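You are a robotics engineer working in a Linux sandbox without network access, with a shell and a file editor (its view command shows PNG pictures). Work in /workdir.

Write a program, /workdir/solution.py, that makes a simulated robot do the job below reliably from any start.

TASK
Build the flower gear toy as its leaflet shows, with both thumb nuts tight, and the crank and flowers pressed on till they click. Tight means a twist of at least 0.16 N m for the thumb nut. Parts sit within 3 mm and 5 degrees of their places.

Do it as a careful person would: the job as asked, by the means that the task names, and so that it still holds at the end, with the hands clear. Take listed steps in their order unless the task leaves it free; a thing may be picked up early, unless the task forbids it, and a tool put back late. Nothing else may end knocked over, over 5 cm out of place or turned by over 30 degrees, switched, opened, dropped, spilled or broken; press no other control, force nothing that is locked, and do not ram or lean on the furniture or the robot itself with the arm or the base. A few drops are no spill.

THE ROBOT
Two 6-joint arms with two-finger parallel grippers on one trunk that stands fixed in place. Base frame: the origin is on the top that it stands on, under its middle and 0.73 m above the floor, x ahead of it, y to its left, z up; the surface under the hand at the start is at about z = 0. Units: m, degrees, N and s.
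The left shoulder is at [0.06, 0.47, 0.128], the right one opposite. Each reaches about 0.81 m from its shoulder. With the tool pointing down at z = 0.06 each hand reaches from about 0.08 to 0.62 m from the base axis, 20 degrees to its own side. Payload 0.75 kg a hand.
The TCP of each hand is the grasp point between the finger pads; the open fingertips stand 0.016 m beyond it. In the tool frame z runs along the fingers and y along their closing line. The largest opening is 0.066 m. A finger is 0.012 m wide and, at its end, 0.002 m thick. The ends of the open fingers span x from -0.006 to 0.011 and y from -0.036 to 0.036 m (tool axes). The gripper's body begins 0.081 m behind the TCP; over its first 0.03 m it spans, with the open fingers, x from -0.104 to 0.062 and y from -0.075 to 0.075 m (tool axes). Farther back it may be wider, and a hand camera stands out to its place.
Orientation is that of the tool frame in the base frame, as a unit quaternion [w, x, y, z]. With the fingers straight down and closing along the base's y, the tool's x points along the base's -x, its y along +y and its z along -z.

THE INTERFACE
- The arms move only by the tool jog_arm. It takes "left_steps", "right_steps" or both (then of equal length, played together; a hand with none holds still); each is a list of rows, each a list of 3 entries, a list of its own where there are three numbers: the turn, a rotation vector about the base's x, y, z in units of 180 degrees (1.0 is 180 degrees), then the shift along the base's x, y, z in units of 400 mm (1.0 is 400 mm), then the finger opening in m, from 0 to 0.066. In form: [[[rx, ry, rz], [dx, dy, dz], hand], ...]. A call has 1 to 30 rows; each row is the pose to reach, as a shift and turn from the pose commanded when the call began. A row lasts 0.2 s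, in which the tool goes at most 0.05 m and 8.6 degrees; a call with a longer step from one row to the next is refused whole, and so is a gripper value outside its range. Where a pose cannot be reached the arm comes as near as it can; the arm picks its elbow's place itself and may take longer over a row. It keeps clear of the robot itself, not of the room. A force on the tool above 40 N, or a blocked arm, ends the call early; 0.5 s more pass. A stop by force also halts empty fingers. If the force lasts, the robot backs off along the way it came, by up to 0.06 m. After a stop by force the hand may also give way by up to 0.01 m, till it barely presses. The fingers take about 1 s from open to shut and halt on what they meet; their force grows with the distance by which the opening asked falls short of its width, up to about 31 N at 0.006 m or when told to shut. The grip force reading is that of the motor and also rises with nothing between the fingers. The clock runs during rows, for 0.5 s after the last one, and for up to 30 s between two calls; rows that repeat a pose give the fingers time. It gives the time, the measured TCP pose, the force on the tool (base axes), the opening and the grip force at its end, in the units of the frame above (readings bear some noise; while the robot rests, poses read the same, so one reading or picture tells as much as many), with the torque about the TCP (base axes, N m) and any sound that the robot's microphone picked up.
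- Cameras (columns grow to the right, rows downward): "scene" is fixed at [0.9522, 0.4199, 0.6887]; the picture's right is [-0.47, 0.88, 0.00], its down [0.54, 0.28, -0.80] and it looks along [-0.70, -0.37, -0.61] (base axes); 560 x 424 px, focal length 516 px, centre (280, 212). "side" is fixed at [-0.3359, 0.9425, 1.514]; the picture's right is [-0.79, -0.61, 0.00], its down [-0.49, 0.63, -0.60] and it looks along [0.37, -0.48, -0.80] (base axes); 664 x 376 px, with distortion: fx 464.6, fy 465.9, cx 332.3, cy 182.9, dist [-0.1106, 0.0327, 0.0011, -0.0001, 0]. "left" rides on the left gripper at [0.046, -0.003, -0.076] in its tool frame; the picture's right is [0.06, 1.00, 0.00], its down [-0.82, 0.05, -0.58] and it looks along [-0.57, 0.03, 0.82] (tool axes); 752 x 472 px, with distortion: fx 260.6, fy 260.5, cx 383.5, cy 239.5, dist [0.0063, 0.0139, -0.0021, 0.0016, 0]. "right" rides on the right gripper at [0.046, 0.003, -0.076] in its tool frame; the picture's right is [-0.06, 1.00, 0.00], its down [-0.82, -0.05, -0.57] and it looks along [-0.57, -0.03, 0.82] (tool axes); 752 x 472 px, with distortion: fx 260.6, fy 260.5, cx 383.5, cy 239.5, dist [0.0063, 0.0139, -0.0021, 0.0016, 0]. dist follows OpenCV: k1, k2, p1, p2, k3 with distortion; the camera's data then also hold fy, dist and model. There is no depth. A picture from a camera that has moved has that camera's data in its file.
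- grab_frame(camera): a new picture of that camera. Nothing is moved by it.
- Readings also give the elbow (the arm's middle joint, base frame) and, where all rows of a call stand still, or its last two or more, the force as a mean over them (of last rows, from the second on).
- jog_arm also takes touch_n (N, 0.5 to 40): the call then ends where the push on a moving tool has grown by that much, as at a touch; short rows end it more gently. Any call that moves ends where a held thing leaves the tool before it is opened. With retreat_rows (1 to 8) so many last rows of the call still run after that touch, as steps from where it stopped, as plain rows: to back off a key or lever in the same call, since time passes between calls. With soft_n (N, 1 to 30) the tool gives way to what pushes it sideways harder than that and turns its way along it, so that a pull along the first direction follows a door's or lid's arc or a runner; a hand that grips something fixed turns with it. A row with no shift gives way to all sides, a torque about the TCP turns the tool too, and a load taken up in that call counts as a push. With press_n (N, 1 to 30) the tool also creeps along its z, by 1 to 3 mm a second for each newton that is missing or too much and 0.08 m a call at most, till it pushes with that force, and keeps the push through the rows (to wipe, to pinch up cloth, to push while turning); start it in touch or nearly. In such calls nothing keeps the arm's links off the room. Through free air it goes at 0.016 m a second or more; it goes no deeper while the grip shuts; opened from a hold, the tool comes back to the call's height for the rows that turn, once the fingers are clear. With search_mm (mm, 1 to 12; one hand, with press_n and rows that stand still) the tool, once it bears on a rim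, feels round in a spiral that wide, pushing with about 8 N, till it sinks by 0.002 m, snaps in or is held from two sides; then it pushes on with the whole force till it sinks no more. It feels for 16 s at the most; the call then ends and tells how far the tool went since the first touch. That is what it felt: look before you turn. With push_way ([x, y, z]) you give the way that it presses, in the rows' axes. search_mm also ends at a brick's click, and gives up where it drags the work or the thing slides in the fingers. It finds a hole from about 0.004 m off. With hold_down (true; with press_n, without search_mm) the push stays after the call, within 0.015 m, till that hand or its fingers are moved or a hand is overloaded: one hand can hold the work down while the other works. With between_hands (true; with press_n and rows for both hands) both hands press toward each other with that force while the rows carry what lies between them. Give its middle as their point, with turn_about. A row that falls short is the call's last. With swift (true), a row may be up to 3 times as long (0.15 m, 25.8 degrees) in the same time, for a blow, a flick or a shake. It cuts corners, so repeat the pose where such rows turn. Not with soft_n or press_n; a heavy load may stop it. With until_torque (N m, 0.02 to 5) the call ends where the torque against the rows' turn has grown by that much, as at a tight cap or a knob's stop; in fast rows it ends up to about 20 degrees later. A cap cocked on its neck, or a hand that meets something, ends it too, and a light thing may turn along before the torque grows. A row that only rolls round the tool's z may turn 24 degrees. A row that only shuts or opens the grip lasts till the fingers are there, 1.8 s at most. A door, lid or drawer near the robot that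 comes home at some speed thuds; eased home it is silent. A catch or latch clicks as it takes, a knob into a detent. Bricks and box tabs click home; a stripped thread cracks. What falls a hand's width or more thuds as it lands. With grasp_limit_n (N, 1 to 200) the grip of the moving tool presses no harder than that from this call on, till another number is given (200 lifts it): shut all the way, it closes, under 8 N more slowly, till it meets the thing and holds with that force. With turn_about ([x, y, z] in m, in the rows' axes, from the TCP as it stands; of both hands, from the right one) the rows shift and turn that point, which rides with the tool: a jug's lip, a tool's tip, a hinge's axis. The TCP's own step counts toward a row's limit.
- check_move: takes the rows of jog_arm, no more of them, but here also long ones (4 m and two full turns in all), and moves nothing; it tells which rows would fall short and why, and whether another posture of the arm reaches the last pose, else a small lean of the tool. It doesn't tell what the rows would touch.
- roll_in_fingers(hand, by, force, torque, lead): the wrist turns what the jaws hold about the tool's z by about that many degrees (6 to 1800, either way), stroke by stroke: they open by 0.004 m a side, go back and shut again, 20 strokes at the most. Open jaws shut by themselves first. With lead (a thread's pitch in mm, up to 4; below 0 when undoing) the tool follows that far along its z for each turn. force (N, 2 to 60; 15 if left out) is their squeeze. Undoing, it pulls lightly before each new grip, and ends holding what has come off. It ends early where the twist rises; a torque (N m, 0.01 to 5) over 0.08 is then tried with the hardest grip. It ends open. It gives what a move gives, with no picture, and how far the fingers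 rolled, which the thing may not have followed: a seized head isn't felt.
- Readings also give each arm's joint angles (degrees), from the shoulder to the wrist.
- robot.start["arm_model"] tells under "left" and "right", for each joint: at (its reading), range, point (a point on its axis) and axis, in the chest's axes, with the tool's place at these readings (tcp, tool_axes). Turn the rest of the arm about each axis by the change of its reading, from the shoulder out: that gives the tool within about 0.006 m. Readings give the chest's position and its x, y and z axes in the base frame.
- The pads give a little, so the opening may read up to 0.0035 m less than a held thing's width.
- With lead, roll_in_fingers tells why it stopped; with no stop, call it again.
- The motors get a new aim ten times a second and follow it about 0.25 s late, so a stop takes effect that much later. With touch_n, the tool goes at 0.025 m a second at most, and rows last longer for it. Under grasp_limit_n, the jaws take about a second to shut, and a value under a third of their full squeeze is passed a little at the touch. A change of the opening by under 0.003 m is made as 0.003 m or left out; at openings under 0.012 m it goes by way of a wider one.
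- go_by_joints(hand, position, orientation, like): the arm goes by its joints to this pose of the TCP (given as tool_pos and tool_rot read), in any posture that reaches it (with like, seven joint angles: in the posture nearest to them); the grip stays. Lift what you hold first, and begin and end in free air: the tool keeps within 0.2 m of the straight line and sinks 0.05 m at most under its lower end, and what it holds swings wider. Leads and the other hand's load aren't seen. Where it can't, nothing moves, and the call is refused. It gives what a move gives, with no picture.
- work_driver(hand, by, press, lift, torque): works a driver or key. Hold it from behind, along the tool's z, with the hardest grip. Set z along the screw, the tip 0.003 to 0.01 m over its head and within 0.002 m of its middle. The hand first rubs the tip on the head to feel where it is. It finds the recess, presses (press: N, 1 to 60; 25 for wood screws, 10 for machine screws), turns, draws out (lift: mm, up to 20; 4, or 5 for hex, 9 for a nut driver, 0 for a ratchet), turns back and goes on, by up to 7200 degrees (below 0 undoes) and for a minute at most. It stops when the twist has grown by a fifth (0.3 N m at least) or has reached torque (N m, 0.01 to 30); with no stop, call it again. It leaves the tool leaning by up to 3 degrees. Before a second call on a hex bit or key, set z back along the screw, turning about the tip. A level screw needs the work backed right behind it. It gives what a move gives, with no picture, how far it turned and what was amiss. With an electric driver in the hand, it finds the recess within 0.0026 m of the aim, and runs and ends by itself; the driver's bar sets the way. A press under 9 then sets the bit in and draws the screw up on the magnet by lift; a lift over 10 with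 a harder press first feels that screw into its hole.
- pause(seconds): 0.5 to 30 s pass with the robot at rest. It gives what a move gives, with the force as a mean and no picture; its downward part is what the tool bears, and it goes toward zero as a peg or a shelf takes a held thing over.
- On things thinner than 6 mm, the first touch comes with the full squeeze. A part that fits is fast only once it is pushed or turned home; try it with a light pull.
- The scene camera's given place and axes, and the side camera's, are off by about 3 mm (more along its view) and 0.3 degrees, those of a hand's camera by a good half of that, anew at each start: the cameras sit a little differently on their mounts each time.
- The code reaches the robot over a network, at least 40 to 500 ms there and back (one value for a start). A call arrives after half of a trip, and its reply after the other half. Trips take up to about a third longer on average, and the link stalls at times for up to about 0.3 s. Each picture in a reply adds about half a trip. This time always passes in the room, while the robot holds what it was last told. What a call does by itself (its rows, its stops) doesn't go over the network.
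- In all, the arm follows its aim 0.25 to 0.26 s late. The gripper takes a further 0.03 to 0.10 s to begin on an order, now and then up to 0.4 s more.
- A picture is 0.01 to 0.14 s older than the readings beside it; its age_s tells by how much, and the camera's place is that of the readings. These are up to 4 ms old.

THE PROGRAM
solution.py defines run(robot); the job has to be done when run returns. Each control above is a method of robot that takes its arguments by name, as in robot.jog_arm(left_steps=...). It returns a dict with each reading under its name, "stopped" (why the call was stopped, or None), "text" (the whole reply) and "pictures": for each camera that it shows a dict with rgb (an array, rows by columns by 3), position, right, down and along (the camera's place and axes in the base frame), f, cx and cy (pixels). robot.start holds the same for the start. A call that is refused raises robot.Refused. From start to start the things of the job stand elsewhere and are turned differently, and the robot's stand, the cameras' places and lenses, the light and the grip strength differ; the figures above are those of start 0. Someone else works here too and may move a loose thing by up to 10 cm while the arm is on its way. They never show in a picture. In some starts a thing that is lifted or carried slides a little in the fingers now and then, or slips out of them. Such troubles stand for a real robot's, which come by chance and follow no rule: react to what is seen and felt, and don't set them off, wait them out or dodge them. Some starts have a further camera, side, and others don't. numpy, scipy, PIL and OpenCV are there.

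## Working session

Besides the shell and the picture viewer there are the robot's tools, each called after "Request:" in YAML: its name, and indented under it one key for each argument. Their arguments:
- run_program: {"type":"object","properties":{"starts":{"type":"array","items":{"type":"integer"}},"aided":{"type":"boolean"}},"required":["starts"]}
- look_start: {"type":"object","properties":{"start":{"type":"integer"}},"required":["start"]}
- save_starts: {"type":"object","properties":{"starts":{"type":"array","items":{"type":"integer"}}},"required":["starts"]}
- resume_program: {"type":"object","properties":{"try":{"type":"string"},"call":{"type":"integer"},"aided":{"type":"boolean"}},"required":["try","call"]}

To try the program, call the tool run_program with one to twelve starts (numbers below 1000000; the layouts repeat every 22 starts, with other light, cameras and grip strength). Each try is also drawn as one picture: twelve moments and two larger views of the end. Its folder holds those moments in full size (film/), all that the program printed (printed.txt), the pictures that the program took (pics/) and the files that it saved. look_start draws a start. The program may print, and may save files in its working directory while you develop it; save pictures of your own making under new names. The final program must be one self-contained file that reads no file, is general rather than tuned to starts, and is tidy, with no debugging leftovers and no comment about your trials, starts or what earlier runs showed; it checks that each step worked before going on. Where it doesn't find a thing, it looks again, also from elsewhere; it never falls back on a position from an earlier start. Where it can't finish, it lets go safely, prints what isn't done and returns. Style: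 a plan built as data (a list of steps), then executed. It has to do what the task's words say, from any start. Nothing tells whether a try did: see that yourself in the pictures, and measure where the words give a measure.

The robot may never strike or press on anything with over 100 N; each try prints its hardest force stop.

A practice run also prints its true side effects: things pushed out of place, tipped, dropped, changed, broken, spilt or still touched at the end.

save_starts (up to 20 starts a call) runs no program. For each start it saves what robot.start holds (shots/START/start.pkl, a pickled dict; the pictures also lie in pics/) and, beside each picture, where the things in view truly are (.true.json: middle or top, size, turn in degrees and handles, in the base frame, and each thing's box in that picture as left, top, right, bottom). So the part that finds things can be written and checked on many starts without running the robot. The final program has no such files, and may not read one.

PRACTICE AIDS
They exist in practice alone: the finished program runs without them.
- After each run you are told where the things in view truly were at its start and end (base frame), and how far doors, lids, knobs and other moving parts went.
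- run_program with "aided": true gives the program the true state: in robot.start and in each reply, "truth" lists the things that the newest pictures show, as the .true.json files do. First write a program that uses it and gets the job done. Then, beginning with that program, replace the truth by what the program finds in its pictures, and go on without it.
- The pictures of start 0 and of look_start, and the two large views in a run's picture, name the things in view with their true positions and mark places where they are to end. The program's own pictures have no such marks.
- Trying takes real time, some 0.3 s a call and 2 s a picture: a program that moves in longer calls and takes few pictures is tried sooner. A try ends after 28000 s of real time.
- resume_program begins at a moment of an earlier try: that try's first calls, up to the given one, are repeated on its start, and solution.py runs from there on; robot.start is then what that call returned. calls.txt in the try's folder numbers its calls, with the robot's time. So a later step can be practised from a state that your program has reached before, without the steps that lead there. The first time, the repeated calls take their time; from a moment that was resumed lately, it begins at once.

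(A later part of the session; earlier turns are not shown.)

```bash
cd /workdir; cat src/h_bench.py src/j_crew.py
```

```text
from g_parts import *
from copy import copy


# ---------------------------------------------------------------- what stands on the table

class Trouble(Exception):
    """Something that was tried did not work."""


class Part:
    """A part of the toy. Its pose is kept in the frame of the fixture that it sits in, if any."""

    def __init__(self, survey, name, kind, tint=None):
        self.survey, self.name, self.kind, self.tint = survey, name, kind, tint
        self.anchor = self.local = self.lost_at = None
        self.fast, self.failed = False, []

    def put(self, local, anchor=None):
        self.local, self.anchor = local, anchor

    def lose(self):
        self.lost_at, self.local, self.anchor = self.frame, None, None

    def leave(self, frame):
        self.put(*self.survey.pinned(frame, ("gear board", "flower board")))

    @property
    def frame(self):
        return self.survey.frame(self.anchor) @ self.local if self.anchor else self.local

    @property
    def middle(self):
        return placed(self.frame, self.kind.shape.middle)

    @property
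    def slim(self):
        """Whether it shows too little of itself between the fingers to be measured there."""
        return self.kind is AXLE or self.kind is SIGN


SOCKETS = {id(AXLE): [("gear board", place) for place in AXLE_STORE] + [("base", (u, AXLE_LINE, 10)) for u in HOLES.values()],
           id(SIGN): [("flower board", SIGN_STORE), ("base", (*SLOT.mean(0), BASE_TOP - SLOT_DEPTH))]}
STUCK = [np.eye(4)] + [pose(6 * Z, turn(12 * DEG * heading(k * np.pi / 3))) for k in range(6)]
LYING = np.r_[2.0, 2.0, 0.7, 2 * DEG, 2 * DEG, 3 * DEG]


class Bench:
    """The fixtures and parts as last seen."""

    def __init__(self):
        self.survey = Survey()
        kinds = ([(f"{colour} axle", AXLE, None) for colour in HOLES] + [(f"{colour} gear", GEARS[colour], colour) for colour in HOLES]
                 + [(f"{colour} flower", FLOWER, colour) for colour in HOLES if colour != "green"]
                 + [(f"{side} nut", NUT, "yellow") for side in POSTS]
                 + [("crank", CRANK, "green"), ("sign", SIGN, None), ("strip", STRIP, None)])
        self.parts = {name: Part(self.survey, name, kind, tint) for name, kind, tint in kinds}
        self.others = {"robot": (ROBOT_FEET, np.eye(4))}
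        self.whites = {hand: [] for hand in SIDE}

    def seen_parts(self, *but):
        return [part for part in self.parts.values() if part.local is not None and part not in but]

    def fixtures(self):
        return [(SCENERY[name], self.survey.frame(name)) for name in sorted(self.survey.known - {"strip"})]

    def solids(self, *but):
        return self.fixtures() + list(self.others.values()) + [(part.kind.bulk, part.frame) for part in self.seen_parts(*but)]

    def near(self, place, reach, *but):
        return [(shape, frame) for shape, frame in self.solids(*but) if -shape.depths(placed(inverse(frame), [place]))[0] < reach]

    def floors(self, place, reach):
        """The heights of the table and of the flat tops within reach of a place."""
        return [0.0] + [FIXTURES[name].top for name in self.survey.known
                        if (np.abs(placed(inverse(self.survey.frame(name)), place)[:2]) < np.array(FIXTURES[name].size) / 2 + reach).all()]

    def unsunk(self, shape, frame):
        """The pose, raised as far as it would lie sunk in the table or a board."""
        sunk = max(self.floors(placed(frame, shape.middle), 0)) - placed(frame, shape.points)[:, 2].min()
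        return shifted(frame, max(sunk, 0) * Z)

    def covered(self, view):
        """Where the fingers or the parts hide the fixtures in a picture."""
        hidden = np.zeros_like(view.blind)
        for part in self.seen_parts():
            for corners in part.kind.bulk.corners if part.anchor != "strip" else ():
                view.paint(hidden, placed(part.frame, corners))
        return view.blind | cv2.dilate(hidden, np.ones((7, 7)))

    def white(self, view):
        return np.median(self.whites[view.hand] or [np.ones(3)], 0)

    def masks(self, views, tint, with_glare=False):
        """The patches of this tint that no known part accounts for."""
        masks = []
        for view in views:
            taken = np.zeros_like(view.blind)
            for part in self.seen_parts():
                for corners in part.kind.bulk.corners if part.tint == tint else ():
                    view.paint(taken, placed(part.frame, corners))
            masks.append(tinted(view, tint, self.white(view), with_glare) & (1 - cv2.dilate(taken, np.ones((3, 3)))))
        return masks

    def presence(self, part, views):
        """How much of a part's colour shows at its place, in each picture that has it in view."""
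        shape = part.kind.shape
        points = placed(part.frame, shape.middle + 0.7 * (coloured_hull(shape) - shape.middle))
        return [sampled(tinted(view, part.tint, self.white(view), True), view.pixels(points)[None], cv2.INTER_NEAREST).mean()
                for view in views if view.shows(points).all()]

    def forget_moved(self, views):
        """Gives up the places of the loose parts that are plainly no longer there."""
        for part in self.seen_parts():
            shares = self.presence(part, views) if part.tint and part.anchor != "base" else []
            if len(shares) > 1 and max(shares) < 0.45:
                log("  moved", part.name, np.array(shares))  #dbg
                part.lose()

    def identify(self, parts, views, spot, thorough=False):
        """Which of these parts (of one tint) lies at a spot: the merit, the part and its pose."""
        around = spot + lifted(circle(12, corners=4), 0)
        views = sorted((view for view in views if view.shows(around).all()), key=lambda view: length(view.eye - spot))[:4]
        if len(views) < 2:
            return 0.0, None, None
        masks, floors, solids = self.masks(views, parts[0].tint, True), self.floors(spot, 20), self.near(spot, 50)
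        if BASE_TOP in floors:
            floors += [placed(part.frame, part.kind.bulk.corners[0])[:, 2].max() for part in self.seen_parts() if part.anchor == "base"]
        kinds = {id(part.kind): part for part in reversed(parts)}
        results = [(*recognise(part.kind, views, masks, spot, floors, solids, thorough), part) for part in kinds.values()]
        worth, frame, part = max(results, key=lambda result: result[0])
        return worth, part, frame

    def uncluttered(self, view):
        """A copy of a picture that is blind to all known things but the table and the fixtures' flat tops."""
        view, (whole, tops) = copy(view), np.zeros((2,) + view.blind.shape, np.uint8)
        for shape, frame in self.fixtures():
            view.paint(whole, placed(frame, shape.corners[0]))
            view.paint(tops, placed(frame, shape.corners[0][4:]))
        for shape, frame in self.fixtures() + [self.others["rest"]]:
            for corners in shape.corners[shape is not REST:]:
                view.paint(whole, placed(frame, corners))
                view.paint(tops, placed(frame, corners), 0)
        view.blind = self.covered(view) | cv2.dilate(whole, np.ones((5, 5))) & (1 - cv2.erode(tops, np.ones((5, 5))))
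        return view

    def search(self, part, views, spot, span):
        """The best pose of a slim part that stands, lies or sticks in a hole near a spot, and how well the pictures agree."""
        shape, plain, spot = part.kind.shape, [self.uncluttered(view) for view in views], spot * [1, 1, 0]

        def sheen(frame, shifts):
            return np.mean([gleam(frame, shifts, view) for view in views], 0) if part.kind is AXLE else np.zeros(len(shifts))

        steps, yaws = np.arange(-span, span + 1, 2.0), np.arange(0, np.pi, 3 / shape.radius)
        shifts = np.array([(x, y, max(self.floors(spot + (x, y, 0), 0))) for x in steps for y in steps])
        finds = []
        for yaw, tilt in [(yaw, np.pi / 2) for yaw in yaws] + [(yaw, 0) for yaw in yaws[yaws < 2 * np.pi / part.kind.folds]]:
            frame = resting(shape, spot, turn(Z * yaw) @ turn(X * tilt))
            scores = (np.mean([prominence(shape, frame, shifts, view) for view in plain], 0) + 0.5 * sheen(frame, shifts)).reshape(len(steps), -1)
            finds += [(scores.flat[peak], shifted(frame, shifts[peak])) for peak in np.flatnonzero(scores == ndimage.maximum_filter(scores, 7))]
        sockets = [self.survey.frame(name) @ pose(place) for name, place in SOCKETS[id(part.kind)]]
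        sunk_in = [frame @ stuck for frame in sockets for stuck in STUCK if length((frame[:3, 3] - spot)[:2]) < 1.5 * span]
        screens, results = self.near(spot, span + 60), []
        for index, guess in enumerate(sunk_in + [frame for _, frame in sorted(finds, key=lambda find: -find[0])[:12]]):
            fit = refine(shape, guess, views, 5, screens, belief(guess, guess, LYING))
            agrees, shines = agreement(shape, fit, plain, screens), 0.5 * sheen(fit, np.zeros((1, 3)))[0]
            results.append((fit, 1.35 * agrees + shines) if index < len(sunk_in) else (self.unsunk(shape, fit), agrees + shines))
        self.dbg = sorted([(round(float(a), 2), placed(f, shape.middle).round().tolist(), round(angle_between(f[:3, 2], Z) / DEG)) for f, a in results], key=lambda r: -r[0])  #dbg
        return max(results, key=lambda result: result[1])


# ---------------------------------------------------------------- a hand at work

CRUISE, BACK_OFF = 150.0, 30.0


def backed(tool, distance=BACK_OFF):
    return shifted(tool, -distance * tool[:3, 2])


def parked(hand):
    return pose((230, 340 * SIDE[hand], 210), hanging(0))


class Hand(Arm):
    def __init__(self, robot, hand, bench):
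        super().__init__(robot, hand, bench.survey)
        self.bench = bench
        self.held = self.in_hand = self.leg = self.seat = None

    def take(self, reply):
        super().take(reply)
        self.carry()

    def carry(self):
        if getattr(self, "held", None):
            self.held.put(self.tool @ self.in_hand)

    def look(self):
        """A picture, placed by the fixtures in it."""
        view = super().look()
        self.survey.advance(view)
        self.survey.hide_fingers(view)
        self.carry()
        blind = self.bench.covered(view)
        view.fits = self.survey.locate(view, sorted(self.survey.known), blind)
        if view.fits.get("base") is False:
            self.survey.doubt("base", 4.0, 1 * DEG)
            view.fits.update(self.survey.locate(view, ["base"], blind))
            log("  base again", view.fits)  #dbg
        self.carry()
        log("  look", self.robot.n - 1, {n[:6]: ok for n, ok in view.fits.items()}, round(getattr(view, "surprise", -1), 1))  #dbg
        return view

    def line(self, end, step=30.0, start=None):
        """The joints' path along a straight line of the tool, or None where it can't be reached."""
        start = self.tool if start is None else start
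        twist = twist_between(start, end)
        count = int(max(length(twist[:3]) / step, length(twist[3:]) / (6 * DEG))) + 1
        path = [self.joints_for(nudged(start, twist * (k + 1) / count)) for k in range(count)]
        return path if all((margins(joints) > -3 * DEG).all() for joints in path) else None

    def slide(self, *stations, step=5.0, grip=None):
        """Goes through these poses in straight lines."""
        lines = [self.line(end, step, start) for start, end in zip((self.tool,) + stations, stations)]
        if not all(lines):
            raise Trouble("a place is out of reach")
        self.move(sum(lines, []), grip)

    def move(self, path, grip=None):
        stopped = self.follow(path, grip)
        if stopped:
            self.reset_aim()
            raise Trouble(f"the {self.hand} arm was stopped: {stopped}")

    def nodding(self, joints, depths):
        """The joints' path that lowers the tool by these depths with the shoulder alone."""
        lever = length((forward(self.hand, joints)[0][:3, 3] - shoulder_of(self.hand))[:2])
        return [joints + np.eye(6)[1] * depth / lever for depth in depths]

    def dip(self, end, beyond):
        """Goes down to a pose, and beyond it by the shoulder alone, so that what is met is not scraped sideways."""
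        path = self.line(end, 2.0)
        if not path:
            raise Trouble("a place is out of reach")
        self.move(path + self.nodding(path[-1], np.arange(beyond, 0, -1.7)[::-1]))

    def back_off(self):
        """Draws the hand back, or up if it holds something; at the end of its reach the shoulder lifts it."""
        end = shifted(self.tool, BACK_OFF * Z) if self.held else backed(self.tool)
        self.move(self.line(end, 6.0) or self.nodding(self.joints, np.linspace(-6, -BACK_OFF, 5)))

    def body(self, width):
        """Points of the hand and of what it holds, in the tool's axes."""
        points = hand_points(width)
        return np.r_[points, placed(self.in_hand, self.held.kind.bulk.points)] if self.held else points

    def overhead(self, tool):
        """The tool's pose as near to the cruising height as its reach allows."""
        inward = unit((shoulder_of(self.hand) - tool[:3, 3]) * [1, 1, 0])
        for rise in np.linspace(max(CRUISE - tool[2, 3], 0), 0, 5):
            for back in np.linspace(0, 0.6 * rise, 4):
                above = shifted(tool, rise * Z + back * inward)
                if (margins(self.joints_for(above)) > 4 * DEG).all():
                    return above
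        return tool

    def routes(self, end):
        """Paths of the joints to a pose: straight if that is short, up and across, or by way of a drawn-in posture."""
        twist = twist_between(self.tool, end)
        if length(twist[:3]) < 130 and length(twist[3:]) < 50 * DEG and self.line(end):
            yield self.line(end)
        above = self.overhead(end)
        up, down = self.line(self.overhead(self.tool)) or [self.joints], self.line(end, start=above)
        if down:
            first, last, home = up[-1], self.joints_for(above), self.joints_for(parked(self.hand))
            drawn_in = [np.r_[joints[0], home[1:5], joints[5]] for joints in (first, last)]
            for stops in ([last], [drawn_in[0], last], [drawn_in[1], last], drawn_in + [last],
                          [drawn_in[0], np.r_[last[0], home[1:5], first[5]], drawn_in[1], last]):
                yield up + [joints for a, b in zip([first] + stops, stops) for joints in joint_path(self.hand, a, b)] + down

    def travel(self, end, grip=None):
        """Goes to a pose by the first route that is free. The grip changes only in an empty hand."""
        grip = None if self.held else grip
        solids, body = self.bench.solids(self.held), self.body(max(self.width, grip or 0))

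        def room(joints):
            return clearance(placed(self.survey.tool(self.hand, joints), body), solids)

        at_ends = min(room(self.joints), clearance(placed(end, body), solids)) - 1
        for needed in (min(at_ends, 10.0), min(at_ends, 3.0)):
            for path in self.routes(end):
                if all(room(a + share * (b - a)) > needed for a, b in zip([self.joints] + path, path) for share in (0.5, 1)):
                    return self.move(path, grip)
        raise Trouble("there is no free way to a place")

    def squeeze(self, grip, **options):
        self.send([self.aim], grip, **options)

    def study(self, view, part, spreads, reach, about=None, slips=(np.eye(4),)):
        """The part's pose by one more picture, from the known one after any of these slips, and how well the picture agrees."""
        screens, about = self.bench.near(part.middle, 50, part), pose(part.middle) if about is None else about
        starts = [about @ slip @ inverse(about) @ part.frame for slip in slips]
        return best_fit(part.kind.shape, [refine(part.kind.shape, start, [view], reach, screens, belief(start, about, spreads))
                                          for start in starts], [view], screens)
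from i_plan import *
from contextlib import suppress


# ---------------------------------------------------------------- both hands: looking over the table

# Places (x, y on the hand's own side, z), yaws and pitches of the tool.
SETTLING_LOOKS = [((290, 60, 190), 0, 0), ((270, 20, 130), -50, 10), ((280, 60, 110), 30, -10), ((240, 120, 120), -100, 0)]
OVERVIEW = [((360, 150, 190), 0, 15), ((280, 200, 190), 0, 0), ((170, 130, 190), 0, 0), ((170, 330, 190), 0, 0),
            ((280, 330, 190), 0, 0), ((370, 330, 190), 0, 0), ((300, 450, 190), 0, 0)]
FIXTURE_REGIONS = {"base": (285, 0), "strip": (397, 0), "gear board": (310, 300), "flower board": (310, -345)}
SURE, PLAUSIBLE = 0.48, 0.33
LOOSE = np.r_[10.0, 10.0, 10.0, 0.5, 0.5, 0.5]


class Scouts:
    def __init__(self, robot):
        self.robot, self.bench = robot, Bench()
        self.survey, self.parts = self.bench.survey, self.bench.parts
        self.hands = {side: Hand(robot, side, self.bench) for side in SIDE}
        self.busy, self.faults = "left", (Trouble, robot.Refused, ValueError, cv2.error)

    def use(self, side):
        """This side's hand, with the other one out of its way. A stop of one hand shifts the idle one's aim, too."""
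        for other in self.hands.values():
            if other.hand != side:
                self.park(other)
        if side != self.busy:
            self.hands[side].reset_aim()
        self.busy = side
        return self.hands[side]

    def park(self, hand):
        if length(twist_between(hand.tool, parked(hand.hand))[:3]) > 30:
            hand.travel(parked(hand.hand))

    def seek_fixture(self, view, name, near, span, yaws):
        """Seeks a fixture in a picture. Where the find does not fit, all stays as it was."""
        kept = self.survey.state.copy(), self.survey.cover.copy(), set(self.survey.known)
        fixture = FIXTURES[name]
        self.survey.put(name, *oblong_in(view, fixture.size, fixture.top, fixture.colour, near, span, yaws))
        view.fits = self.survey.locate(view, sorted(self.survey.known), self.bench.covered(view))
        log("found", name, view.fits.get(name), self.survey.state[self.survey.slots[name]])  #dbg
        if not view.fits.get(name):
            self.survey.state, self.survey.cover, self.survey.known = kept

    def look_from(self, hand, place, yaw, pitch):
        """One picture of the table from above. Fixtures that are not yet known, or have been moved, are sought in it."""
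        side = SIDE[hand.hand]
        hand.travel(pose(np.multiply(place, (1, side, 1)), hanging(side * yaw * DEG, pitch * DEG)), OPEN)
        view = hand.look()
        for name, near in FIXTURE_REGIONS.items():
            known = name in self.survey.known
            frame = self.survey.frame(name) if known else flat_pose(*near, -90 * DEG)
            shown = view.shows(placed(frame, FIXTURES[name].points)).mean()
            wanted = not view.fits.get(name) and (known or not self.bench.seen_parts())
            if wanted and shown > (0.4 if name in ("base", "strip") else 0.7) and abs(view.eye[1] - frame[1, 3]) < 160:
                span, swing = (110, 30) if known else (70, 14)
                self.seek_fixture(view, name, frame[:2, 3], span, yaw_of(frame) + np.arange(-swing, swing + 1, 2) * DEG)
        view.pin = self.survey.pinned(view.pose)
        white = table_white(view, self.survey)
        if white is not None:
            self.bench.whites[hand.hand].append(white)
        return view

    def look_round(self, side):
        """Pictures of one side of the table; of the base alone if the hand holds something."""
        hand = self.use(side)
        return [self.look_from(hand, *station) for station in SETTLING_LOOKS[:1] + ([] if hand.held else OVERVIEW)]

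    def survey_table(self):
        """Finds the arms' errors, the fixtures, the leaflet and every part."""
        for hand in self.hands.values():
            hand.reset_aim()
        views = []
        for side in SIDE:
            hand = self.use(side)
            hand.travel(pose((290, 60 * SIDE[side], 110), hanging(0)))
            for opening in (20.0, OPEN):
                hand.squeeze(opening)
                self.survey.seat_camera(Arm.look(hand))
            views += [self.look_from(hand, *station) for station in SETTLING_LOOKS + OVERVIEW]
        if set(FIXTURES) - self.survey.known:
            raise Trouble("not found: " + ", ".join(set(FIXTURES) - self.survey.known))
        for view in views:
            local, anchor = view.pin
            view.pose = self.survey.frame(anchor) @ local if anchor else local
        for colour, place in zip(HOLES, AXLE_STORE):
            self.parts[f"{colour} axle"].put(pose(place), "gear board")
        self.parts["sign"].put(pose(SIGN_STORE), "flower board")
        self.parts["strip"].put(pose(REST_TOP * Z), "strip")
        self.bench.others["rest"] = (REST, self.survey.frame("strip"))
        self.bench.others["leaflet"] = (LEAFLET, find_leaflet(views, self.bench.solids()[:3] + [(STRIP.bulk, self.parts["strip"].frame)]))
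        self.find_parts(views)
        nuts = [self.parts[f"{side} nut"] for side in POSTS]
        if all(nut.local is not None for nut in nuts) and nuts[0].middle[1] < nuts[1].middle[1]:
            for nut, frame in zip(nuts, (nuts[1].frame, nuts[0].frame)):
                nut.leave(frame)

    def close_views(self, spot, count=3, yaws=np.arange(0, 360, 20) * DEG):
        """Pictures of a spot from nearby, from sides as far apart as the arm and the room allow."""
        side = "left" if spot[1] > 0 else "right"
        hand, tools = self.use(self.busy if abs(spot[1]) < 100 else side), []
        for yaw in yaws:
            eye = spot + 150 * (np.cos(30 * DEG) * Z - np.sin(30 * DEG) * heading(yaw))
            axes = hanging(yaw, 15 * DEG)
            tools.append(pose(eye - axes @ CAMERA_SEAT[hand.hand][:3, 3], axes))
        costs = ease(hand.hand, self.survey.offsets(hand.hand), np.array(tools), 0)
        costs[[clearance(placed(tool, hand_points(OPEN)), self.bench.solids()) < 12 for tool in tools]] = np.inf
        chosen = []
        while len(chosen) < count and np.isfinite(costs.min()):
            chosen.append(np.argmin(costs))
            costs = costs + 8 * np.maximum(1 - np.abs(wrapped(yaws - yaws[chosen[-1]])) / (110 * DEG), 0)
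        views = []
        for index in sorted(chosen, key=lambda k: hand.joints_for(tools[k])[5]):
            with suppress(Trouble):
                hand.travel(tools[index], OPEN)
                views.append(hand.look())
        return views

    def inspect(self, part, guesses, spreads=LOOSE, *details):
        """The part's pose by close pictures, starting from each of these guesses, and how well they agree with it."""
        self.look_from(self.hands[self.busy], *SETTLING_LOOKS[0])
        views, screens = self.close_views(part.middle, 2, *details), self.bench.near(part.middle, 50, part)
        starts = [best_spin(part.kind, part.frame @ guess, views, screens) for guess in guesses]
        return best_fit(part.kind.shape, [refine(part.kind.shape, start, views, 5, screens, belief(start, start, spreads))
                                          for start in starts], views, screens)

    def missing(self, tint):
        return [part for part in self.parts.values() if part.tint == tint and part.local is None]

    def find_at(self, parts, views, spot):
        """Puts down the one of these parts that lies at a spot, if one does. Closer pictures are added to the views."""
        worth, part, frame = self.bench.identify(parts, views, spot)
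        if worth < SURE:
            views += self.close_views(spot)
            worth, part, frame = self.bench.identify(parts, views, spot)
        if worth < SURE:
            worth, part, frame = self.bench.identify(parts, views, spot, thorough=True)
        log("spot", spot, "%.2f" % worth, part and part.name, frame is not None and (placed(frame, part.kind.shape.middle), round(angle_between(frame[:3, 2], Z) / DEG)))  #dbg
        if worth > PLAUSIBLE:
            part.leave(frame)

    def find_parts(self, views):
        """Seeks every coloured part whose place is not known."""
        for tint in TINTS:
            tried = [placed(self.survey.frame("base"), (u, AXLE_LINE, 30)) for u in POSTS.values() if self.parts["strip"].anchor != "base"]
            while self.missing(tint) and len(tried) < 8:
                leaflet, stand = self.bench.others["leaflet"]
                spots = [spot for spot in coloured_spots(views, self.bench.masks(views, tint), self.survey.frame("base"))
                         if all(length((spot - other)[:2]) > 20 for other in tried)
                         and not (leaflet.depths(placed(inverse(stand), spot - np.outer((-6, 25, 60, 100), X))) > 0).any()]
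                if not spots:
                    break
                tried.append(spots[0])
                self.find_at(self.missing(tint), views, spots[0])

    def find_strip(self, views):
        """Seeks the strip where it has fallen: at any yaw, on the table or on something."""
        part, screens = self.parts["strip"], self.bench.solids()
        starts = [flat_pose(x, y, yaw + half, top - STRIP_THICK) for view in views[:2] for top in (7.0, 21.0, 45.0)
                  for x, y, yaw in [oblong_in(view, STRIP_SIZE, top, PALE, FIXTURE_REGIONS["base"], 170, np.arange(0, 180, 3) * DEG)]
                  for half in (0, np.pi)]
        frame, agrees = best_fit(STRIP.shape, [refine(STRIP.shape, start, views[:4], 14, screens) for start in starts], views[:4], screens)
        log("strip", "%.2f" % agrees, frame[:3, 3], yaw_of(frame) / DEG, angle_between(frame[:3, 2], Z) / DEG)  #dbg
        if agrees > SURE:
            part.leave(frame)

    def find_fallen(self, part):
        """Seeks a slim part where it was lost, and then round about. It is taken to have toppled over its foot."""
        shape, best = part.kind.shape, (None, PLAUSIBLE)
        for beside in np.r_[[(0, 0)], circle(80, corners=6)]:
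            spot = np.r_[part.lost_at[:2, 3] + beside, BOARD_TOP]
            views = self.close_views(spot)
            if len(views) > 1:
                best = max(best, self.bench.search(part, views, spot, 46), key=lambda result: result[1])
                log("  fallen", spot, [(r[0], r[1], r[2]) for r in self.bench.dbg if r is self.bench.dbg[0] or length(np.subtract(r[1], self.bench.dbg[0][1])) > 6][:3])  #dbg
            if best[1] > SURE:
                break
        if best[0] is None:
            raise Trouble(f"the {part.name} was not found")
        part.leave(min(best[0] @ flips(shape), key=lambda twin: length(twist_between(part.lost_at, twin) * [1, 1, 0, 20, 20, 20])))

    def find(self, part):
        """Seeks a part that is not where it was, on the whole table."""
        if part.slim:
            return self.find_fallen(part)
        views = []
        for side in sorted(SIDE, key=lambda side: side != self.busy):
            views += self.look_round(side)
            self.find_parts(views)
            if part.kind is STRIP:
                self.find_strip(views[-1 - len(OVERVIEW):])
            if part.local is not None:
                return
        raise Trouble(f"the {part.name} was not found")
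```

```bash
cd /workdir; cat src/c_things.py src/i_plan.py; cat dev/build.py
```

```text
from b_kin import *


# ---------------------------------------------------------------- the things' sizes (mm)

BASE_SIZE, BASE_TOP, AXLE_LINE = (320.0, 116.0), 24.0, 12.0
HOLES = {"green": -94.2, "red": -42.6, "yellow": 6.0, "blue": 51.6, "pink": 94.2}
POSTS = {"left": -140.0, "right": 140.0}
SLOT, SLOT_DEPTH = oblong(60.6, 4.8, (0, -44)), 14.0
BOARD_SIZE, BOARD_TOP = (240.0, 220.0), 17.0
STRIP_SIZE, STRIP_THICK, REST_TOP = (310.0, 30.0), 7.0, 14.0
STRIP_HOLES = [circle(7.75, (u, 0)) for u in HOLES.values()] + [circle(4.5, (u, 0)) for u in POSTS.values()]
TEETH = {"green": 14, "red": 20, "yellow": 12, "blue": 18, "pink": 10}
AXLE_LENGTH, AXLE_STORE = 34.0, [(u, -85.0, 6.0) for u in (-80.0, -40.0, 0.0, 40.0, 80.0)]
PEGS, SIGN_STORE = [(-75, 0), (0, 0), (-75, 75), (0, 75), (70, 75)], (60.0, -75.0, 5.0)
POST_TOP, NUT_SEAT, STUD_TOP, THREAD_PITCH, THREAD_LENGTH = 37.0, 44.4, 54.5, 1.25, 7.6
HUB_TOP, SPIGOT_TOP = 49.6, 58.0
LEAFLET_SIZE, LEAFLET_LEAN = (420.0, 297.0), 26 * DEG


def round_bar(radius, bottom, top, centre=(0, 0), corners=32, start=0.0, **more):
    return Prism(circle(radius, centre, corners, start), bottom, top, **more)


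def block(long, wide, bottom, top, centre=(0, 0)):
    return Prism(oblong(long, wide, centre), bottom, top)


def gear_shape(teeth):
    pitch = 1.5 * teeth
    flank = np.array([[pitch - 4.2, 2.3], [pitch - 0.2, 2.2], [pitch + 2.55, 1.1]])
    tooth = np.r_[flank * [1, -1], flank[::-1]]
    return Shape([round_bar(pitch - 3.7, 0, 10), round_bar(7, 10, 23.2), round_bar(7, 23.2, 25.6, tapers=(1, 0.66)),
                  round_bar(3.2, 25.6, 33), round_bar(3.2, 33, 34, tapers=(1, 0.76))]
                 + [Prism(tooth @ turn(Z * k * 2 * np.pi / teeth)[:2, :2].T, 0, 10) for k in range(teeth)],
                 [(circle(3.2), 0, -1)])


def bulk(*prisms):
    """A plain stand-in for a thing, to keep clear of."""
    return Shape(prisms, step=20)


# A hold: the point between the pads, the width there, the closing lines' angles, how far the fingertips pass the point,
# the point's place along the tool's x, a turn of the closing lines about the part's x, and a cost if it is a makeshift.
Hold = namedtuple("Hold", "centre width lines reach across rise cost", defaults=(PAD[0], 0.0, 0.0))
# A kind of part: it looks the same after a turn of 1 / folds about its z. It lies still when tilted about its x by
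# one of its rests, and it rights itself when let go at a tilt up to steady (None: it cannot stand).
Kind = namedtuple("Kind", "shape bulk folds holds rests steady", defaults=((), None))


def resting(shape, place, axes):
    """The pose at which a shape with these axes rests on a level place, with its middle above it."""
    return pose(np.r_[(place - axes @ shape.middle)[:2], place[2] - (shape.points @ axes[2]).min()], axes)


def flips(shape):
    """No turn, and the half turns about the three axes through a shape's middle."""
    return np.array([pose(shape.middle) @ pose(axes=turn(np.pi * axis)) @ pose(-shape.middle) for axis in (0 * Z, X, Y, Z)])


def gear_kind(teeth):
    tips = 1.5 * teeth + 2.5
    return Kind(gear_shape(teeth), bulk(round_bar(tips, 0, 10, corners=16), round_bar(7, 10, 25, corners=12), round_bar(3.2, 25, 34, corners=8)),
                teeth, [Hold((0, 0, 17.5), 14.0, (0, np.pi / teeth), 5.0), Hold((0, 0, 5), 2 * tips, (0,), 3.5)],
                (np.pi / 2 + np.arctan2(tips - 3.5, 23.5),), 38 * DEG)


GEARS = {colour: gear_kind(teeth) for colour, teeth in TEETH.items()}
FLOWER = Kind(Shape([round_bar(7.4, 0, 9.5), round_bar(9, 9.5, 18.7, corners=6), round_bar(6.5, 18.7, 21.3, tapers=(1, 0.84), white=True)]
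                    + [round_bar(6, 9.5, 18.7, centre, 20) for centre in circle(10.8, corners=6)], [(circle(3.4), 0, -1)]),
              bulk(round_bar(7.4, 0, 9.5, corners=12), round_bar(17.6, 9.5, 18.7, corners=6), round_bar(6, 18.7, 22, corners=8)), 6,
              [Hold((0, 0, 14.1), 30.5, (30 * DEG,), 5.0), Hold((0, 0, 14.1), 33.4, (0,), 5.0), Hold((0, 0, 3), 14.8, (0, 30 * DEG), 2.0)],
              (90 * DEG, 180 * DEG), 0.0)
CRANK_PRISMS = [round_bar(7.5, 0, 9), round_bar(9.5, 9, 18), block(21.1, 9.6, 11, 18, (10.55, 0)),
                round_bar(5.5, 18, 36, (16.4, 0), white=True)]
CRANK = Kind(Shape(CRANK_PRISMS, [(circle(3.4), 0, -1)]), bulk(*CRANK_PRISMS), 1,
             [Hold((16.4, 0, 27), 11.0, np.arange(12) * 30 * DEG, reach) for reach in (4.0, 2.0, 0.5)]
             + [Hold((0, 0, 13.5), 19.0, (90 * DEG, -90 * DEG), 4.0)],
             (90 * DEG, -90 * DEG))
NUT_PRISMS = [round_bar(7, 0, 3), round_bar(14, 3, 13, corners=12, start=15 * DEG)]
NUT = Kind(Shape(NUT_PRISMS, [(circle(4), 0, -1), (circle(4), 13, 1)]), bulk(*NUT_PRISMS), 12,
           [Hold((0, 0, 8), 27.0, (0,), 4.0, 0.5), Hold((0, 0, 6), 27.0, (0,), 2.0, 0.5),
            Hold((0, 0, 6.5), 13.0, (90 * DEG, -90 * DEG), -1.0, rise=90 * DEG)], (90 * DEG, 180 * DEG), 0.0)
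NUT_FLIP = pose((0, 0, 16), turn(X * np.pi))
AXLE = Kind(Shape([round_bar(3, 0, 0.6, tapers=(0.8, 1)), round_bar(3, 0.6, 33.4), round_bar(3, 33.4, 34, tapers=(1, 0.8))], step=0.7),
            bulk(round_bar(3, 0, 34, corners=8)), 24,
            [Hold((0, 0, 23), 6.0, (0,), 5.0)] + [Hold((0, 0, 25), 6.0, (0,), reach, cost=6.0) for reach in (1.0, -1.0)], (90 * DEG,), 0.0)
SIGN = Kind(Shape([block(60, 4, 0, 42)]), bulk(block(60, 4, 0, 42)), 1,
            [Hold((24.5, 0, 32), 4.0, (90 * DEG, -90 * DEG), 6.0)]
            + [Hold((0, 0, 30), 60.0, (0, np.pi), reach, cost=cost) for reach, cost in ((0.5, 8.0), (-1.0, 10.0), (-2.3, 12.0))])
STRIP = Kind(Shape([block(*STRIP_SIZE, 0, STRIP_THICK)], [(hole, STRIP_THICK, 1) for hole in STRIP_HOLES], step=2),
             bulk(block(*STRIP_SIZE, 0, STRIP_THICK)), 1, [Hold((0, 0, 4), 30.0, (90 * DEG, -90 * DEG), reach) for reach in (4.0, 2.0)])

SCENERY = {
    "base": bulk(block(*BASE_SIZE, 0, BASE_TOP), *[round_bar(radius, BASE_TOP, top, (u, AXLE_LINE), 12) for u in POSTS.values()
                                                   for radius, top in ((8, POST_TOP), (4, STUD_TOP))]),
    "gear board": bulk(block(*BOARD_SIZE, 0, BOARD_TOP)),
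    "flower board": bulk(block(*BOARD_SIZE, 0, BOARD_TOP), *[round_bar(2.8, BOARD_TOP, 24, peg, 8) for peg in PEGS]),
    "strip": bulk(block(*STRIP_SIZE, REST_TOP, REST_TOP + STRIP_THICK)),
}
REST = bulk(block(248, 50, 0, 3), *[block(12, 50, 3, REST_TOP, (u, 0)) for u in (-118, 118)])
LEAFLET = bulk(block(LEAFLET_SIZE[0] + 6, 40, -20, LEAFLET_SIZE[1], (0, 17)))
ROBOT_FEET = bulk(round_bar(48, 0, 90, corners=12), round_bar(25, 90, 900, corners=8),
                  *[round_bar(*tier, shoulder_of(hand)[:2], 12, tapers=(1, taper)) for hand in SIDE
                    for *tier, taper in ((122, 0, 60, 1), (122, 60, 98, 0.64), (62, 98, 160, 1))])
from h_bench import *


# ---------------------------------------------------------------- choosing grips, and places to change them

Grip = namedtuple("Grip", "tool hold cost")
Leg = namedtuple("Leg", "hand grip start end opening last")
PITCHES = np.r_[np.arange(-170, 181, 10), 45, -45, 135, -135] * DEG
STEEPEST, HOVER, SHOULDER_ROOM = 57 * DEG, 45.0, 97.0
SPARE_PLACES = ((165, 0), (150, 190), (150, -190), (310, 290), (310, -320))


def spins(count):
    return np.array([flat_pose(0, 0, k * 2 * np.pi / count) for k in range(count)])


def grips_of(kind, known={}):
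    """The poses of the tool, in the part's frame, at which only the pads touch the part."""
    if id(kind) not in known:
        known[id(kind)] = []
        for rank, hold in enumerate(kind.holds):
            points = hand_points(hold.width + 2)
            for line in hold.lines if hold.width < OPEN - 5 else ():
                for pitch in PITCHES:
                    axes = turn(X * hold.rise) @ hanging(line - np.pi / 2, pitch)
                    tool = pose(hold.centre - axes @ (hold.across, 0, PAD[2] - hold.reach), axes)
                    if all(kind.shape.depths(placed(backed(tool, back), points)).max() < -0.3 for back in (0, 8, 16)):
                        known[id(kind)].append(Grip(tool, hold, 0.5 * rank + hold.cost))
    return known[id(kind)]


def shoulder_gap(hand, joints):
    """How far the gripper's body is from the shoulder by the readings, which is what the robot guards itself by."""
    return np.linalg.norm(placed(forward(hand, joints)[0], BODY_SKIN) - shoulder_of(hand), axis=1).min()


def ease(hand, offsets, tools, leaning):
    """A cost for each of many poses of the tool: for its lean, joints near their ends and a stretched elbow; infinite out of reach."""
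    tilts = np.arccos(np.clip(-tools[..., 2, 2], -1, 1))
    costs, fair = np.full(tilts.shape, np.inf), (tilts < STEEPEST) & (np.abs(tools[..., 2, 1]) < 0.6)
    there = tools[fair]
    before, above = there.copy(), there.copy()
    before[:, :3, 3] -= BACK_OFF * there[:, :3, 2]
    above[:, 2, 3] += HOVER
    joints = backward(hand, np.array([there, before, above])) - offsets
    spare = margins(joints).min(0) / DEG
    cost = (np.square(np.maximum(16 - spare, 0) / 12).sum(1) + 0.15 * joints[0, :, 5] ** 2 + 3 * there[:, 2, 1] ** 2
            + leaning * (tilts[fair] / (30 * DEG)) ** 2 + np.square(np.maximum(50 - joints[..., 2].min(0) / DEG, 0) / 14))
    costs[fair] = np.where((spare > 1).all(1) & (joints[..., 2].min(0) > 25 * DEG), cost, np.inf)
    return costs


class Planner:
    """Finds the cheapest chain of carries that brings a part to one of its goal poses."""

    def __init__(self, bench, part, goals=None, fitters=SIDE, leaning=1.0, leg_cost=4.0):
        self.bench, self.part, self.kind, self.leg_cost = bench, part, part.kind, leg_cost
        self.grips, self.solids = grips_of(part.kind), bench.solids(part)
        self.goals, self.fitters, self.leaning = goals, fitters, leaning

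    def spare_places(self):
        """Free level places near the handy ones."""
        radius = self.kind.shape.radius + 12
        disc = lifted(np.r_[circle(radius, corners=16), circle(radius * 0.6, corners=12), circle(radius * 0.25, corners=4)], 0)
        shifts = sorted(((x, y, 0) for x in range(-75, 76, 15) for y in range(-105, 106, 15)), key=length)
        for handy in SPARE_PLACES:
            for place in np.array(shifts, float) + np.r_[handy, 0]:
                place[2] = max(self.bench.floors(place, -radius))
                if place[2] <= BOARD_TOP and clearance(disc + place + 5 * Z, self.solids) > 4.5 and not any(
                        length((part.middle - place)[:2]) < radius + part.kind.shape.radius + 10
                        for part in self.bench.seen_parts(self.part) if part.kind is not STRIP):
                    yield place
                    break

    def stops(self):
        """Ways to lay the part down: the poses to let go at, the poses that it may then be taken from."""
        headings = spins(12)[:, :3, :3]
        for place in self.spare_places():
            if self.kind.steady is not None:
                standing = [resting(self.kind.shape, place, axes) for axes in spins(24)[:, :3, :3]]
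                leaning = [resting(self.kind.shape, place, axes @ turn(X * tilt)) for axes in headings
                           for tilt in (self.kind.steady, -self.kind.steady) if tilt]
                yield standing + leaning, standing
            for rest in self.kind.rests:
                for axes in headings:
                    lying = resting(self.kind.shape, place, axes @ turn(X * rest)) @ spins(2 - self.kind.folds % 2)
                    yield lying, lying

    def table(self, frames, leaning=1.0, hands=SIDE):
        """The costs by pose of the part, hand and grip."""
        tools = np.array(frames)[:, None] @ np.array([grip.tool for grip in self.grips])
        return np.stack([ease(hand, self.bench.survey.offsets(hand), tools, leaning) + (0 if hand in hands else np.inf)
                         for hand in SIDE], 1)

    def poor_sight(self):
        """The costs by goal and grip for fingers that hide the base's ends or, leaning back, the part."""
        axes = self.goals[:, None, :3, :3] @ np.array([grip.tool[:3, :3] for grip in self.grips])
        return 1.5 * (axes[..., 1] @ self.bench.survey.frame("base")[:3, 1]) ** 4 + 4 * np.maximum(axes[..., 2, 0], 0)

    def room(self, hand, tool, width, gaps):
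        """The widest opening at which the hand has room at this pose, and a cost for how little that is."""
        _, joints, _ = forward(hand, backward(hand, tool))
        forearm = joints[2] + np.linspace(0, 1, 8)[:, None] * (joints[4] - joints[2])
        if clearance(forearm, self.solids, 50) < 45:
            return width, np.inf
        crowding = 0.7 * max(0, *[SHOULDER_ROOM - shoulder_gap(hand, self.bench.survey.joints_for(hand, at)) for at in (tool, backed(tool))])
        results = []
        for gap in gaps:
            points = hand_points(min(width + 2 * gap, OPEN))
            points = np.concatenate([placed(at, points) for at in (tool, backed(tool, 10), backed(tool), shifted(tool, 20 * Z))])
            free = clearance(points, self.solids, 5.0)
            cost = 0.15 * max(4 - free, 0) ** 2 + 2 * max(1.2 - free, 0) ** 2 + 0.3 * (gaps[0] - gap) + crowding
            results.append((cost if free > -0.3 else np.inf, min(width + 2 * gap, OPEN)))
            if free >= 3:
                break
        return min(results)[::-1]

    def chain(self, stops, limit=np.inf):
        """The first carry of the cheapest chain by way of these stops."""
        ends = flips(self.kind.shape)[:2 if self.kind is AXLE else 1, None]
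        takes = [np.concatenate(self.part.frame @ ends @ spins(self.kind.folds))] + [taken for _, taken in stops]
        leaves = [left for left, _ in stops] + [self.goals]
        frames = [np.concatenate(group) for group in (takes, leaves)]
        taken_from, left_at = (np.repeat(np.arange(len(group)) + first, [len(poses) for poses in group])
                               for group, first in ((takes, 0), (leaves, 1)))
        costs = [self.table(frames[0]) + [grip.cost for grip in self.grips] + self.leg_cost,
                 np.concatenate([self.table(left) for left in leaves[:-1]] + [self.table(self.goals, self.leaning, self.fitters)])]
        costs[1][-len(self.goals):] += self.poor_sight()[:, None]
        tools = frames[0][taken_from == 0][:, None] @ np.array([grip.tool for grip in self.grips])
        for tool in self.part.failed:
            alike = (np.abs(tools - tool)[..., :3, :3].max((2, 3)) < 0.3) & (np.abs(tools - tool)[..., :3, 3].max(2) < 8)
            costs[0][taken_from == 0] += 3.0 * alike[:, None]
        openings = {}
        for _ in range(1500):
            picks, places = (np.minimum.reduceat(cost, np.flatnonzero(np.diff(np.r_[-1, stop]))) for cost, stop
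                             in zip(costs, (taken_from, left_at)))
            to_go = np.r_[np.full(len(picks), np.inf), 0]
            for _ in range(5):
                to_go[:-1] = (picks + (places + to_go[1:, None, None]).min(0)).min((1, 2))
            if to_go[0] >= limit:
                return None
            onward, stop, steps = places + to_go[1:, None, None], 0, []
            while stop < len(picks):
                hand, grip = np.unravel_index(np.argmin(picks[stop] + onward.min(0)), picks.shape[1:])
                following = 1 + np.argmin(onward[:, hand, grip])
                for end, (stops_of, here) in enumerate(((taken_from, stop), (left_at, following))):
                    steps.append((end, np.argmin(np.where(stops_of == here, costs[end][:, hand, grip], np.inf)), hand, grip))
                stop = following
            unchecked = [step for step in steps if step not in openings]
            for end, row, hand, grip in unchecked:
                openings[end, row, hand, grip], cost = self.room(list(SIDE)[hand], frames[end][row] @ self.grips[grip].tool,
                                                                 self.grips[grip].hold.width, (4.0, 2.5) if end else (6.5, 4.5, 3.0))
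                costs[end][row, hand, grip] += cost
            if not unchecked:
                (_, start, hand, grip), (_, end, _, _) = steps[:2]
                log("  plan %.1f" % to_go[0], len(steps) // 2, "legs, checks", len(openings))  #dbg
                return Leg(list(SIDE)[hand], self.grips[grip], frames[0][start], frames[1][end],
                           (openings[steps[0]], openings[steps[1]]), len(steps) == 2)
        return None

    def way_down(self, hand, grip):
        """Where a hand can lay down what it holds by this grip, and its opening there; None if nowhere."""
        frames = np.array([frame for left, _ in self.stops() for frame in left]).reshape(-1, 4, 4)
        costs = ease(hand, self.bench.survey.offsets(hand), frames @ grip.tool, 1.0)
        for index in np.argsort(costs)[:np.isfinite(costs).sum()]:
            opening, cost = self.room(hand, frames[index] @ grip.tool, grip.hold.width, (4.0, 2.5))
            if cost < 3:
                return frames[index], opening
        return None

    def first_leg(self):
        """Where no chain leads to a goal, the part is carried to a free place as it lies, to come to rest anew."""
        leg = self.chain([], 2 * self.leg_cost) or self.chain(list(self.stops()))
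        if leg:
            return leg
        self.goals = np.array([resting(self.kind.shape, place, axes @ self.part.frame[:3, :3])
                               for place in self.spare_places() for axes in spins(12)[:, :3, :3]])
        self.fitters, self.leaning = SIDE, 1.0
        leg = self.chain([])
        return leg and leg._replace(last=False)
"""python3 dev/build.py [final | resume RUN STEP] [stop=N]"""
import sys,glob,re
args=sys.argv[1:]; final='final' in args
imports=[]; body=[]
for f in sorted(glob.glob('/workdir/src/[a-z]_*.py')):
    lines=[]
    for l in open(f).read().split('\n'):
        if re.match(r'from [a-z]_\w+ import \*',l): continue
        if re.match(r'(import|from) ',l): imports.append(l); continue
        if final and l.rstrip().endswith('#dbg'): continue
        lines.append(l)
    body.append('\n'.join(lines).strip('\n'))
imports=list(dict.fromkeys(imports))
std=sorted(i for i in imports if re.search(r'collections|contextlib|copy|itertools|functools|dataclasses',i)); rest=sorted((i for i in imports if i not in std),key=lambda i:(i.startswith('from'),i))
head=open('/workdir/src/head.txt').read() if glob.glob('/workdir/src/head.txt') else ''
text=head+'\n'.join(std)+'\n\n'+'\n'.join(rest)+'\n\n'+'\n\n\n'.join(body)+'\n'
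if not final:
    opts=dict(a.split('=') for a in args if '=' in a)
    text+='\nOPTS=%r\n'%opts+open('/workdir/dev/tail.py').read()
    if 'exp' in opts: text+='\n'+open('/workdir/dev/%s.py'%opts['exp']).read()
open('/workdir/solution.py','w').write(text); compile(text,'solution.py','exec'); print(len(text.split('\n')),'lines')
```

```bash
cd /workdir; ls runs | tail -12; cat dev/exp9.py; grep -v "  look" runs/047_start154/log.txt | tail -n +1 | cut -c1-220 | grep -n "" | sed -n '1,400p' | grep -A70 -i "sign" | tail -120
```

```text
045_start156
045_start157
046_start152
046_start153
046_start154
046_start155
046_start158
046_start159
047_start152
047_start154
047_start155
047_start160
_pick=Crew.pick; DONE=set()
def pick(self,hand,part,leg):
    _pick(self,hand,part,leg)
    k=int(abs(self.robot.start['left_tool_pos'][0])*1e4)%3
    how={'green axle':((-2,1,0),0),'red axle':((4,3,0),4),'sign':[((0,0,0),0),((3,0,0),0),((-3,2,0),0)][k]}.get(part.name)
    if how and part.name not in DONE:
        DONE.add(part.name); T=shifted(hand.tool,np.array(how[0],float))
        hand.slide(T,T@pose(axes=turn(Y*how[1]*DEG)),step=20.0); hand.squeeze(10); hand.squeeze(18); log('DROP',part.name,part.frame[:3,3])
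        hand.back_off(); hand.squeeze(0); raise Trouble('dropped on purpose')
Crew.pick=pick
PLAN=PLAN[:3]+PLAN[-1:]
52:STEP 3 fit_sign [] call 183 t 372.8 real 367 cpu 37
53:  plan 5.8 1 legs, checks 2
54: leg right hold 4.0 from [ 243.93 -397.75    5.  ] tilt0 yaw90 to [246.03 -17.61  10.  ] tilt0 yaw88 (17.0, 12.0)
55:  before 0.84 [-0.05  0.14 -0.05 -0.33 -0.26 -0.4 ]
56:  grasp [ 0.74  1.    0.14 -0.19  0.21 -0.1 ] width 2.9 4.0
57:DROP sign [ 246.18 -398.31   24.85]
58:TROUBLE fit_sign () call 195 dropped on purpose 
59:  fallen [ 247.01 -398.22   17.  ] [(0.63, [224.0, -400.0, 19.0], 90), (0.39, [232.0, -391.0, 20.0], 89), (0.36, [223.0, -388.0, 21.0], 85)]
60:  plan 14.5 1 legs, checks 23
61: leg right hold 60.0 from [ 245.18 -400.36   19.44] tilt0 yaw0 to [ 168.22 -179.55    2.16] tilt0 yaw29 (66.0, 66.0)
62:  before 0.76 [ 0.78  0.14 -1.53 -0.33  1.85 -0.19]
63:  grasp [ 0.29 -0.92  1.86  0.38  0.8  -0.07] width 58.8 60.0
64:  laid at -0.13792506643239522 [-2.0, -2.3, 16.0]
65:  lies 0.76 [ 1.39  0.9  -2.08 -1.88  2.63  0.04]
66:  plan 31.4 1 legs, checks 28
67: leg right hold 60.0 from [ 168.01 -180.1     2.1 ] tilt41 yaw-149 to [246.02 -17.71  10.  ] tilt45 yaw178 (66.0, 66.0)
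68:  before 0.72 [-0.84 -1.72 -3.53 -1.45  1.06 -0.51]
69:  grasp [-1.09 -0.    0.65 -0.59  0.   -0.06] width 58.8 60.0
70:  peck [-0.  0.] [-0.36 -2.14  4.21 -0.69  0.7  -0.46] [-5.6, -8.3, 9.7]
71:  bear [-0.28 -2.15  3.6  -1.58  0.47 -1.71] [3.8, 4.6, 13.2]
72:  peck [ 0.3  -0.01] [ 0.32 -1.57  3.48 -0.4   0.66 -0.44] [-3.7, -5.0, 8.1]
73:  upright [ 1.75 -2.94 11.46  1.02 -0.11  0.71] [-7.4, -10.1, 9.8]
74:  down [ 1.59 -2.66 11.07  1.08  0.56  0.31] [3.4, 0.9, 19.3]
75:TROUBLE fit_sign () call 253 the sign does not go down into its slot 
76:  peck [-0.  0.] [-0.1  -2.09  3.29 -0.7   0.55 -0.54] [-3.1, -4.0, 9.1]
77:  upright [ 1.26 -3.3  11.13  1.01 -0.37  0.62] [-2.6, -6.5, 10.3]
78:  down [ 2.03 -2.05 11.06  1.1   0.19  0.11] [-6.7, -12.0, 17.9]
79:TROUBLE fit_sign () call 267 the sign does not go down into its slot 
80:  peck [-0.  0.] [-0.54 -1.76  3.41 -0.3   0.44 -0.14] [-0.9, -2.3, 7.5]
81:  upright [-0.49 -3.58 11.19  0.86 -0.12  0.76] [-6.1, -11.0, 8.6]
82:  down [-0.49 -3.43 11.09  0.94  0.25  0.45] [4.2, 0.8, 19.5]
83:TROUBLE fit_sign () call 281 the sign does not go down into its slot 
84:  peck [-0.  0.] [-0.48 -1.95  3.01 -0.76  0.64 -0.66] [-6.4, -8.5, 7.9]
85:  upright [ 0.7  -3.52 10.91  0.89 -0.21  0.38] [-3.8, -7.0, 9.0]
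86:  down [ 1.09 -2.14 11.    0.92  0.3  -0.21] [-5.4, -11.8, 18.3]
87:TROUBLE fit_sign () call 295 the sign does not go down into its slot 
88:  peck [-0.  0.] [-0.8  -1.74  3.21 -0.31  0.71 -0.21] [-1.9, -3.1, 8.2]
89:  upright [ 0.07 -3.83 10.81  0.85 -0.12  0.66] [-6.2, -10.3, 9.1]
90:  down [ 0.02 -3.58 10.8   0.93  0.36  0.28] [5.2, 1.8, 19.9]
91:TROUBLE fit_sign () call 309 the sign does not go down into its slot 
92:  peck [-0.  0.] [-0.87 -1.86  3.3  -0.35  0.2  -0.12] [0.3, -1.4, 6.7]
93:  upright [ 0.26 -2.84 10.71  0.85 -0.04  0.77] [-5.0, -9.7, 8.5]
94:  down [ 0.29 -2.92 10.68  0.87  0.59 -0.11] [-1.3, -5.6, 18.7]
95:TROUBLE fit_sign () call 323 the sign does not go down into its slot 
96:GAVE UP
97:  laid at 0.08873121331528822 [0.8, -4.7, 13.7]
98:  lies 0.70 [-1.97 -1.85 -2.95 -1.13  1.17 -1.19]
99:END call 335 real 788 cpu 50 MB 210
```

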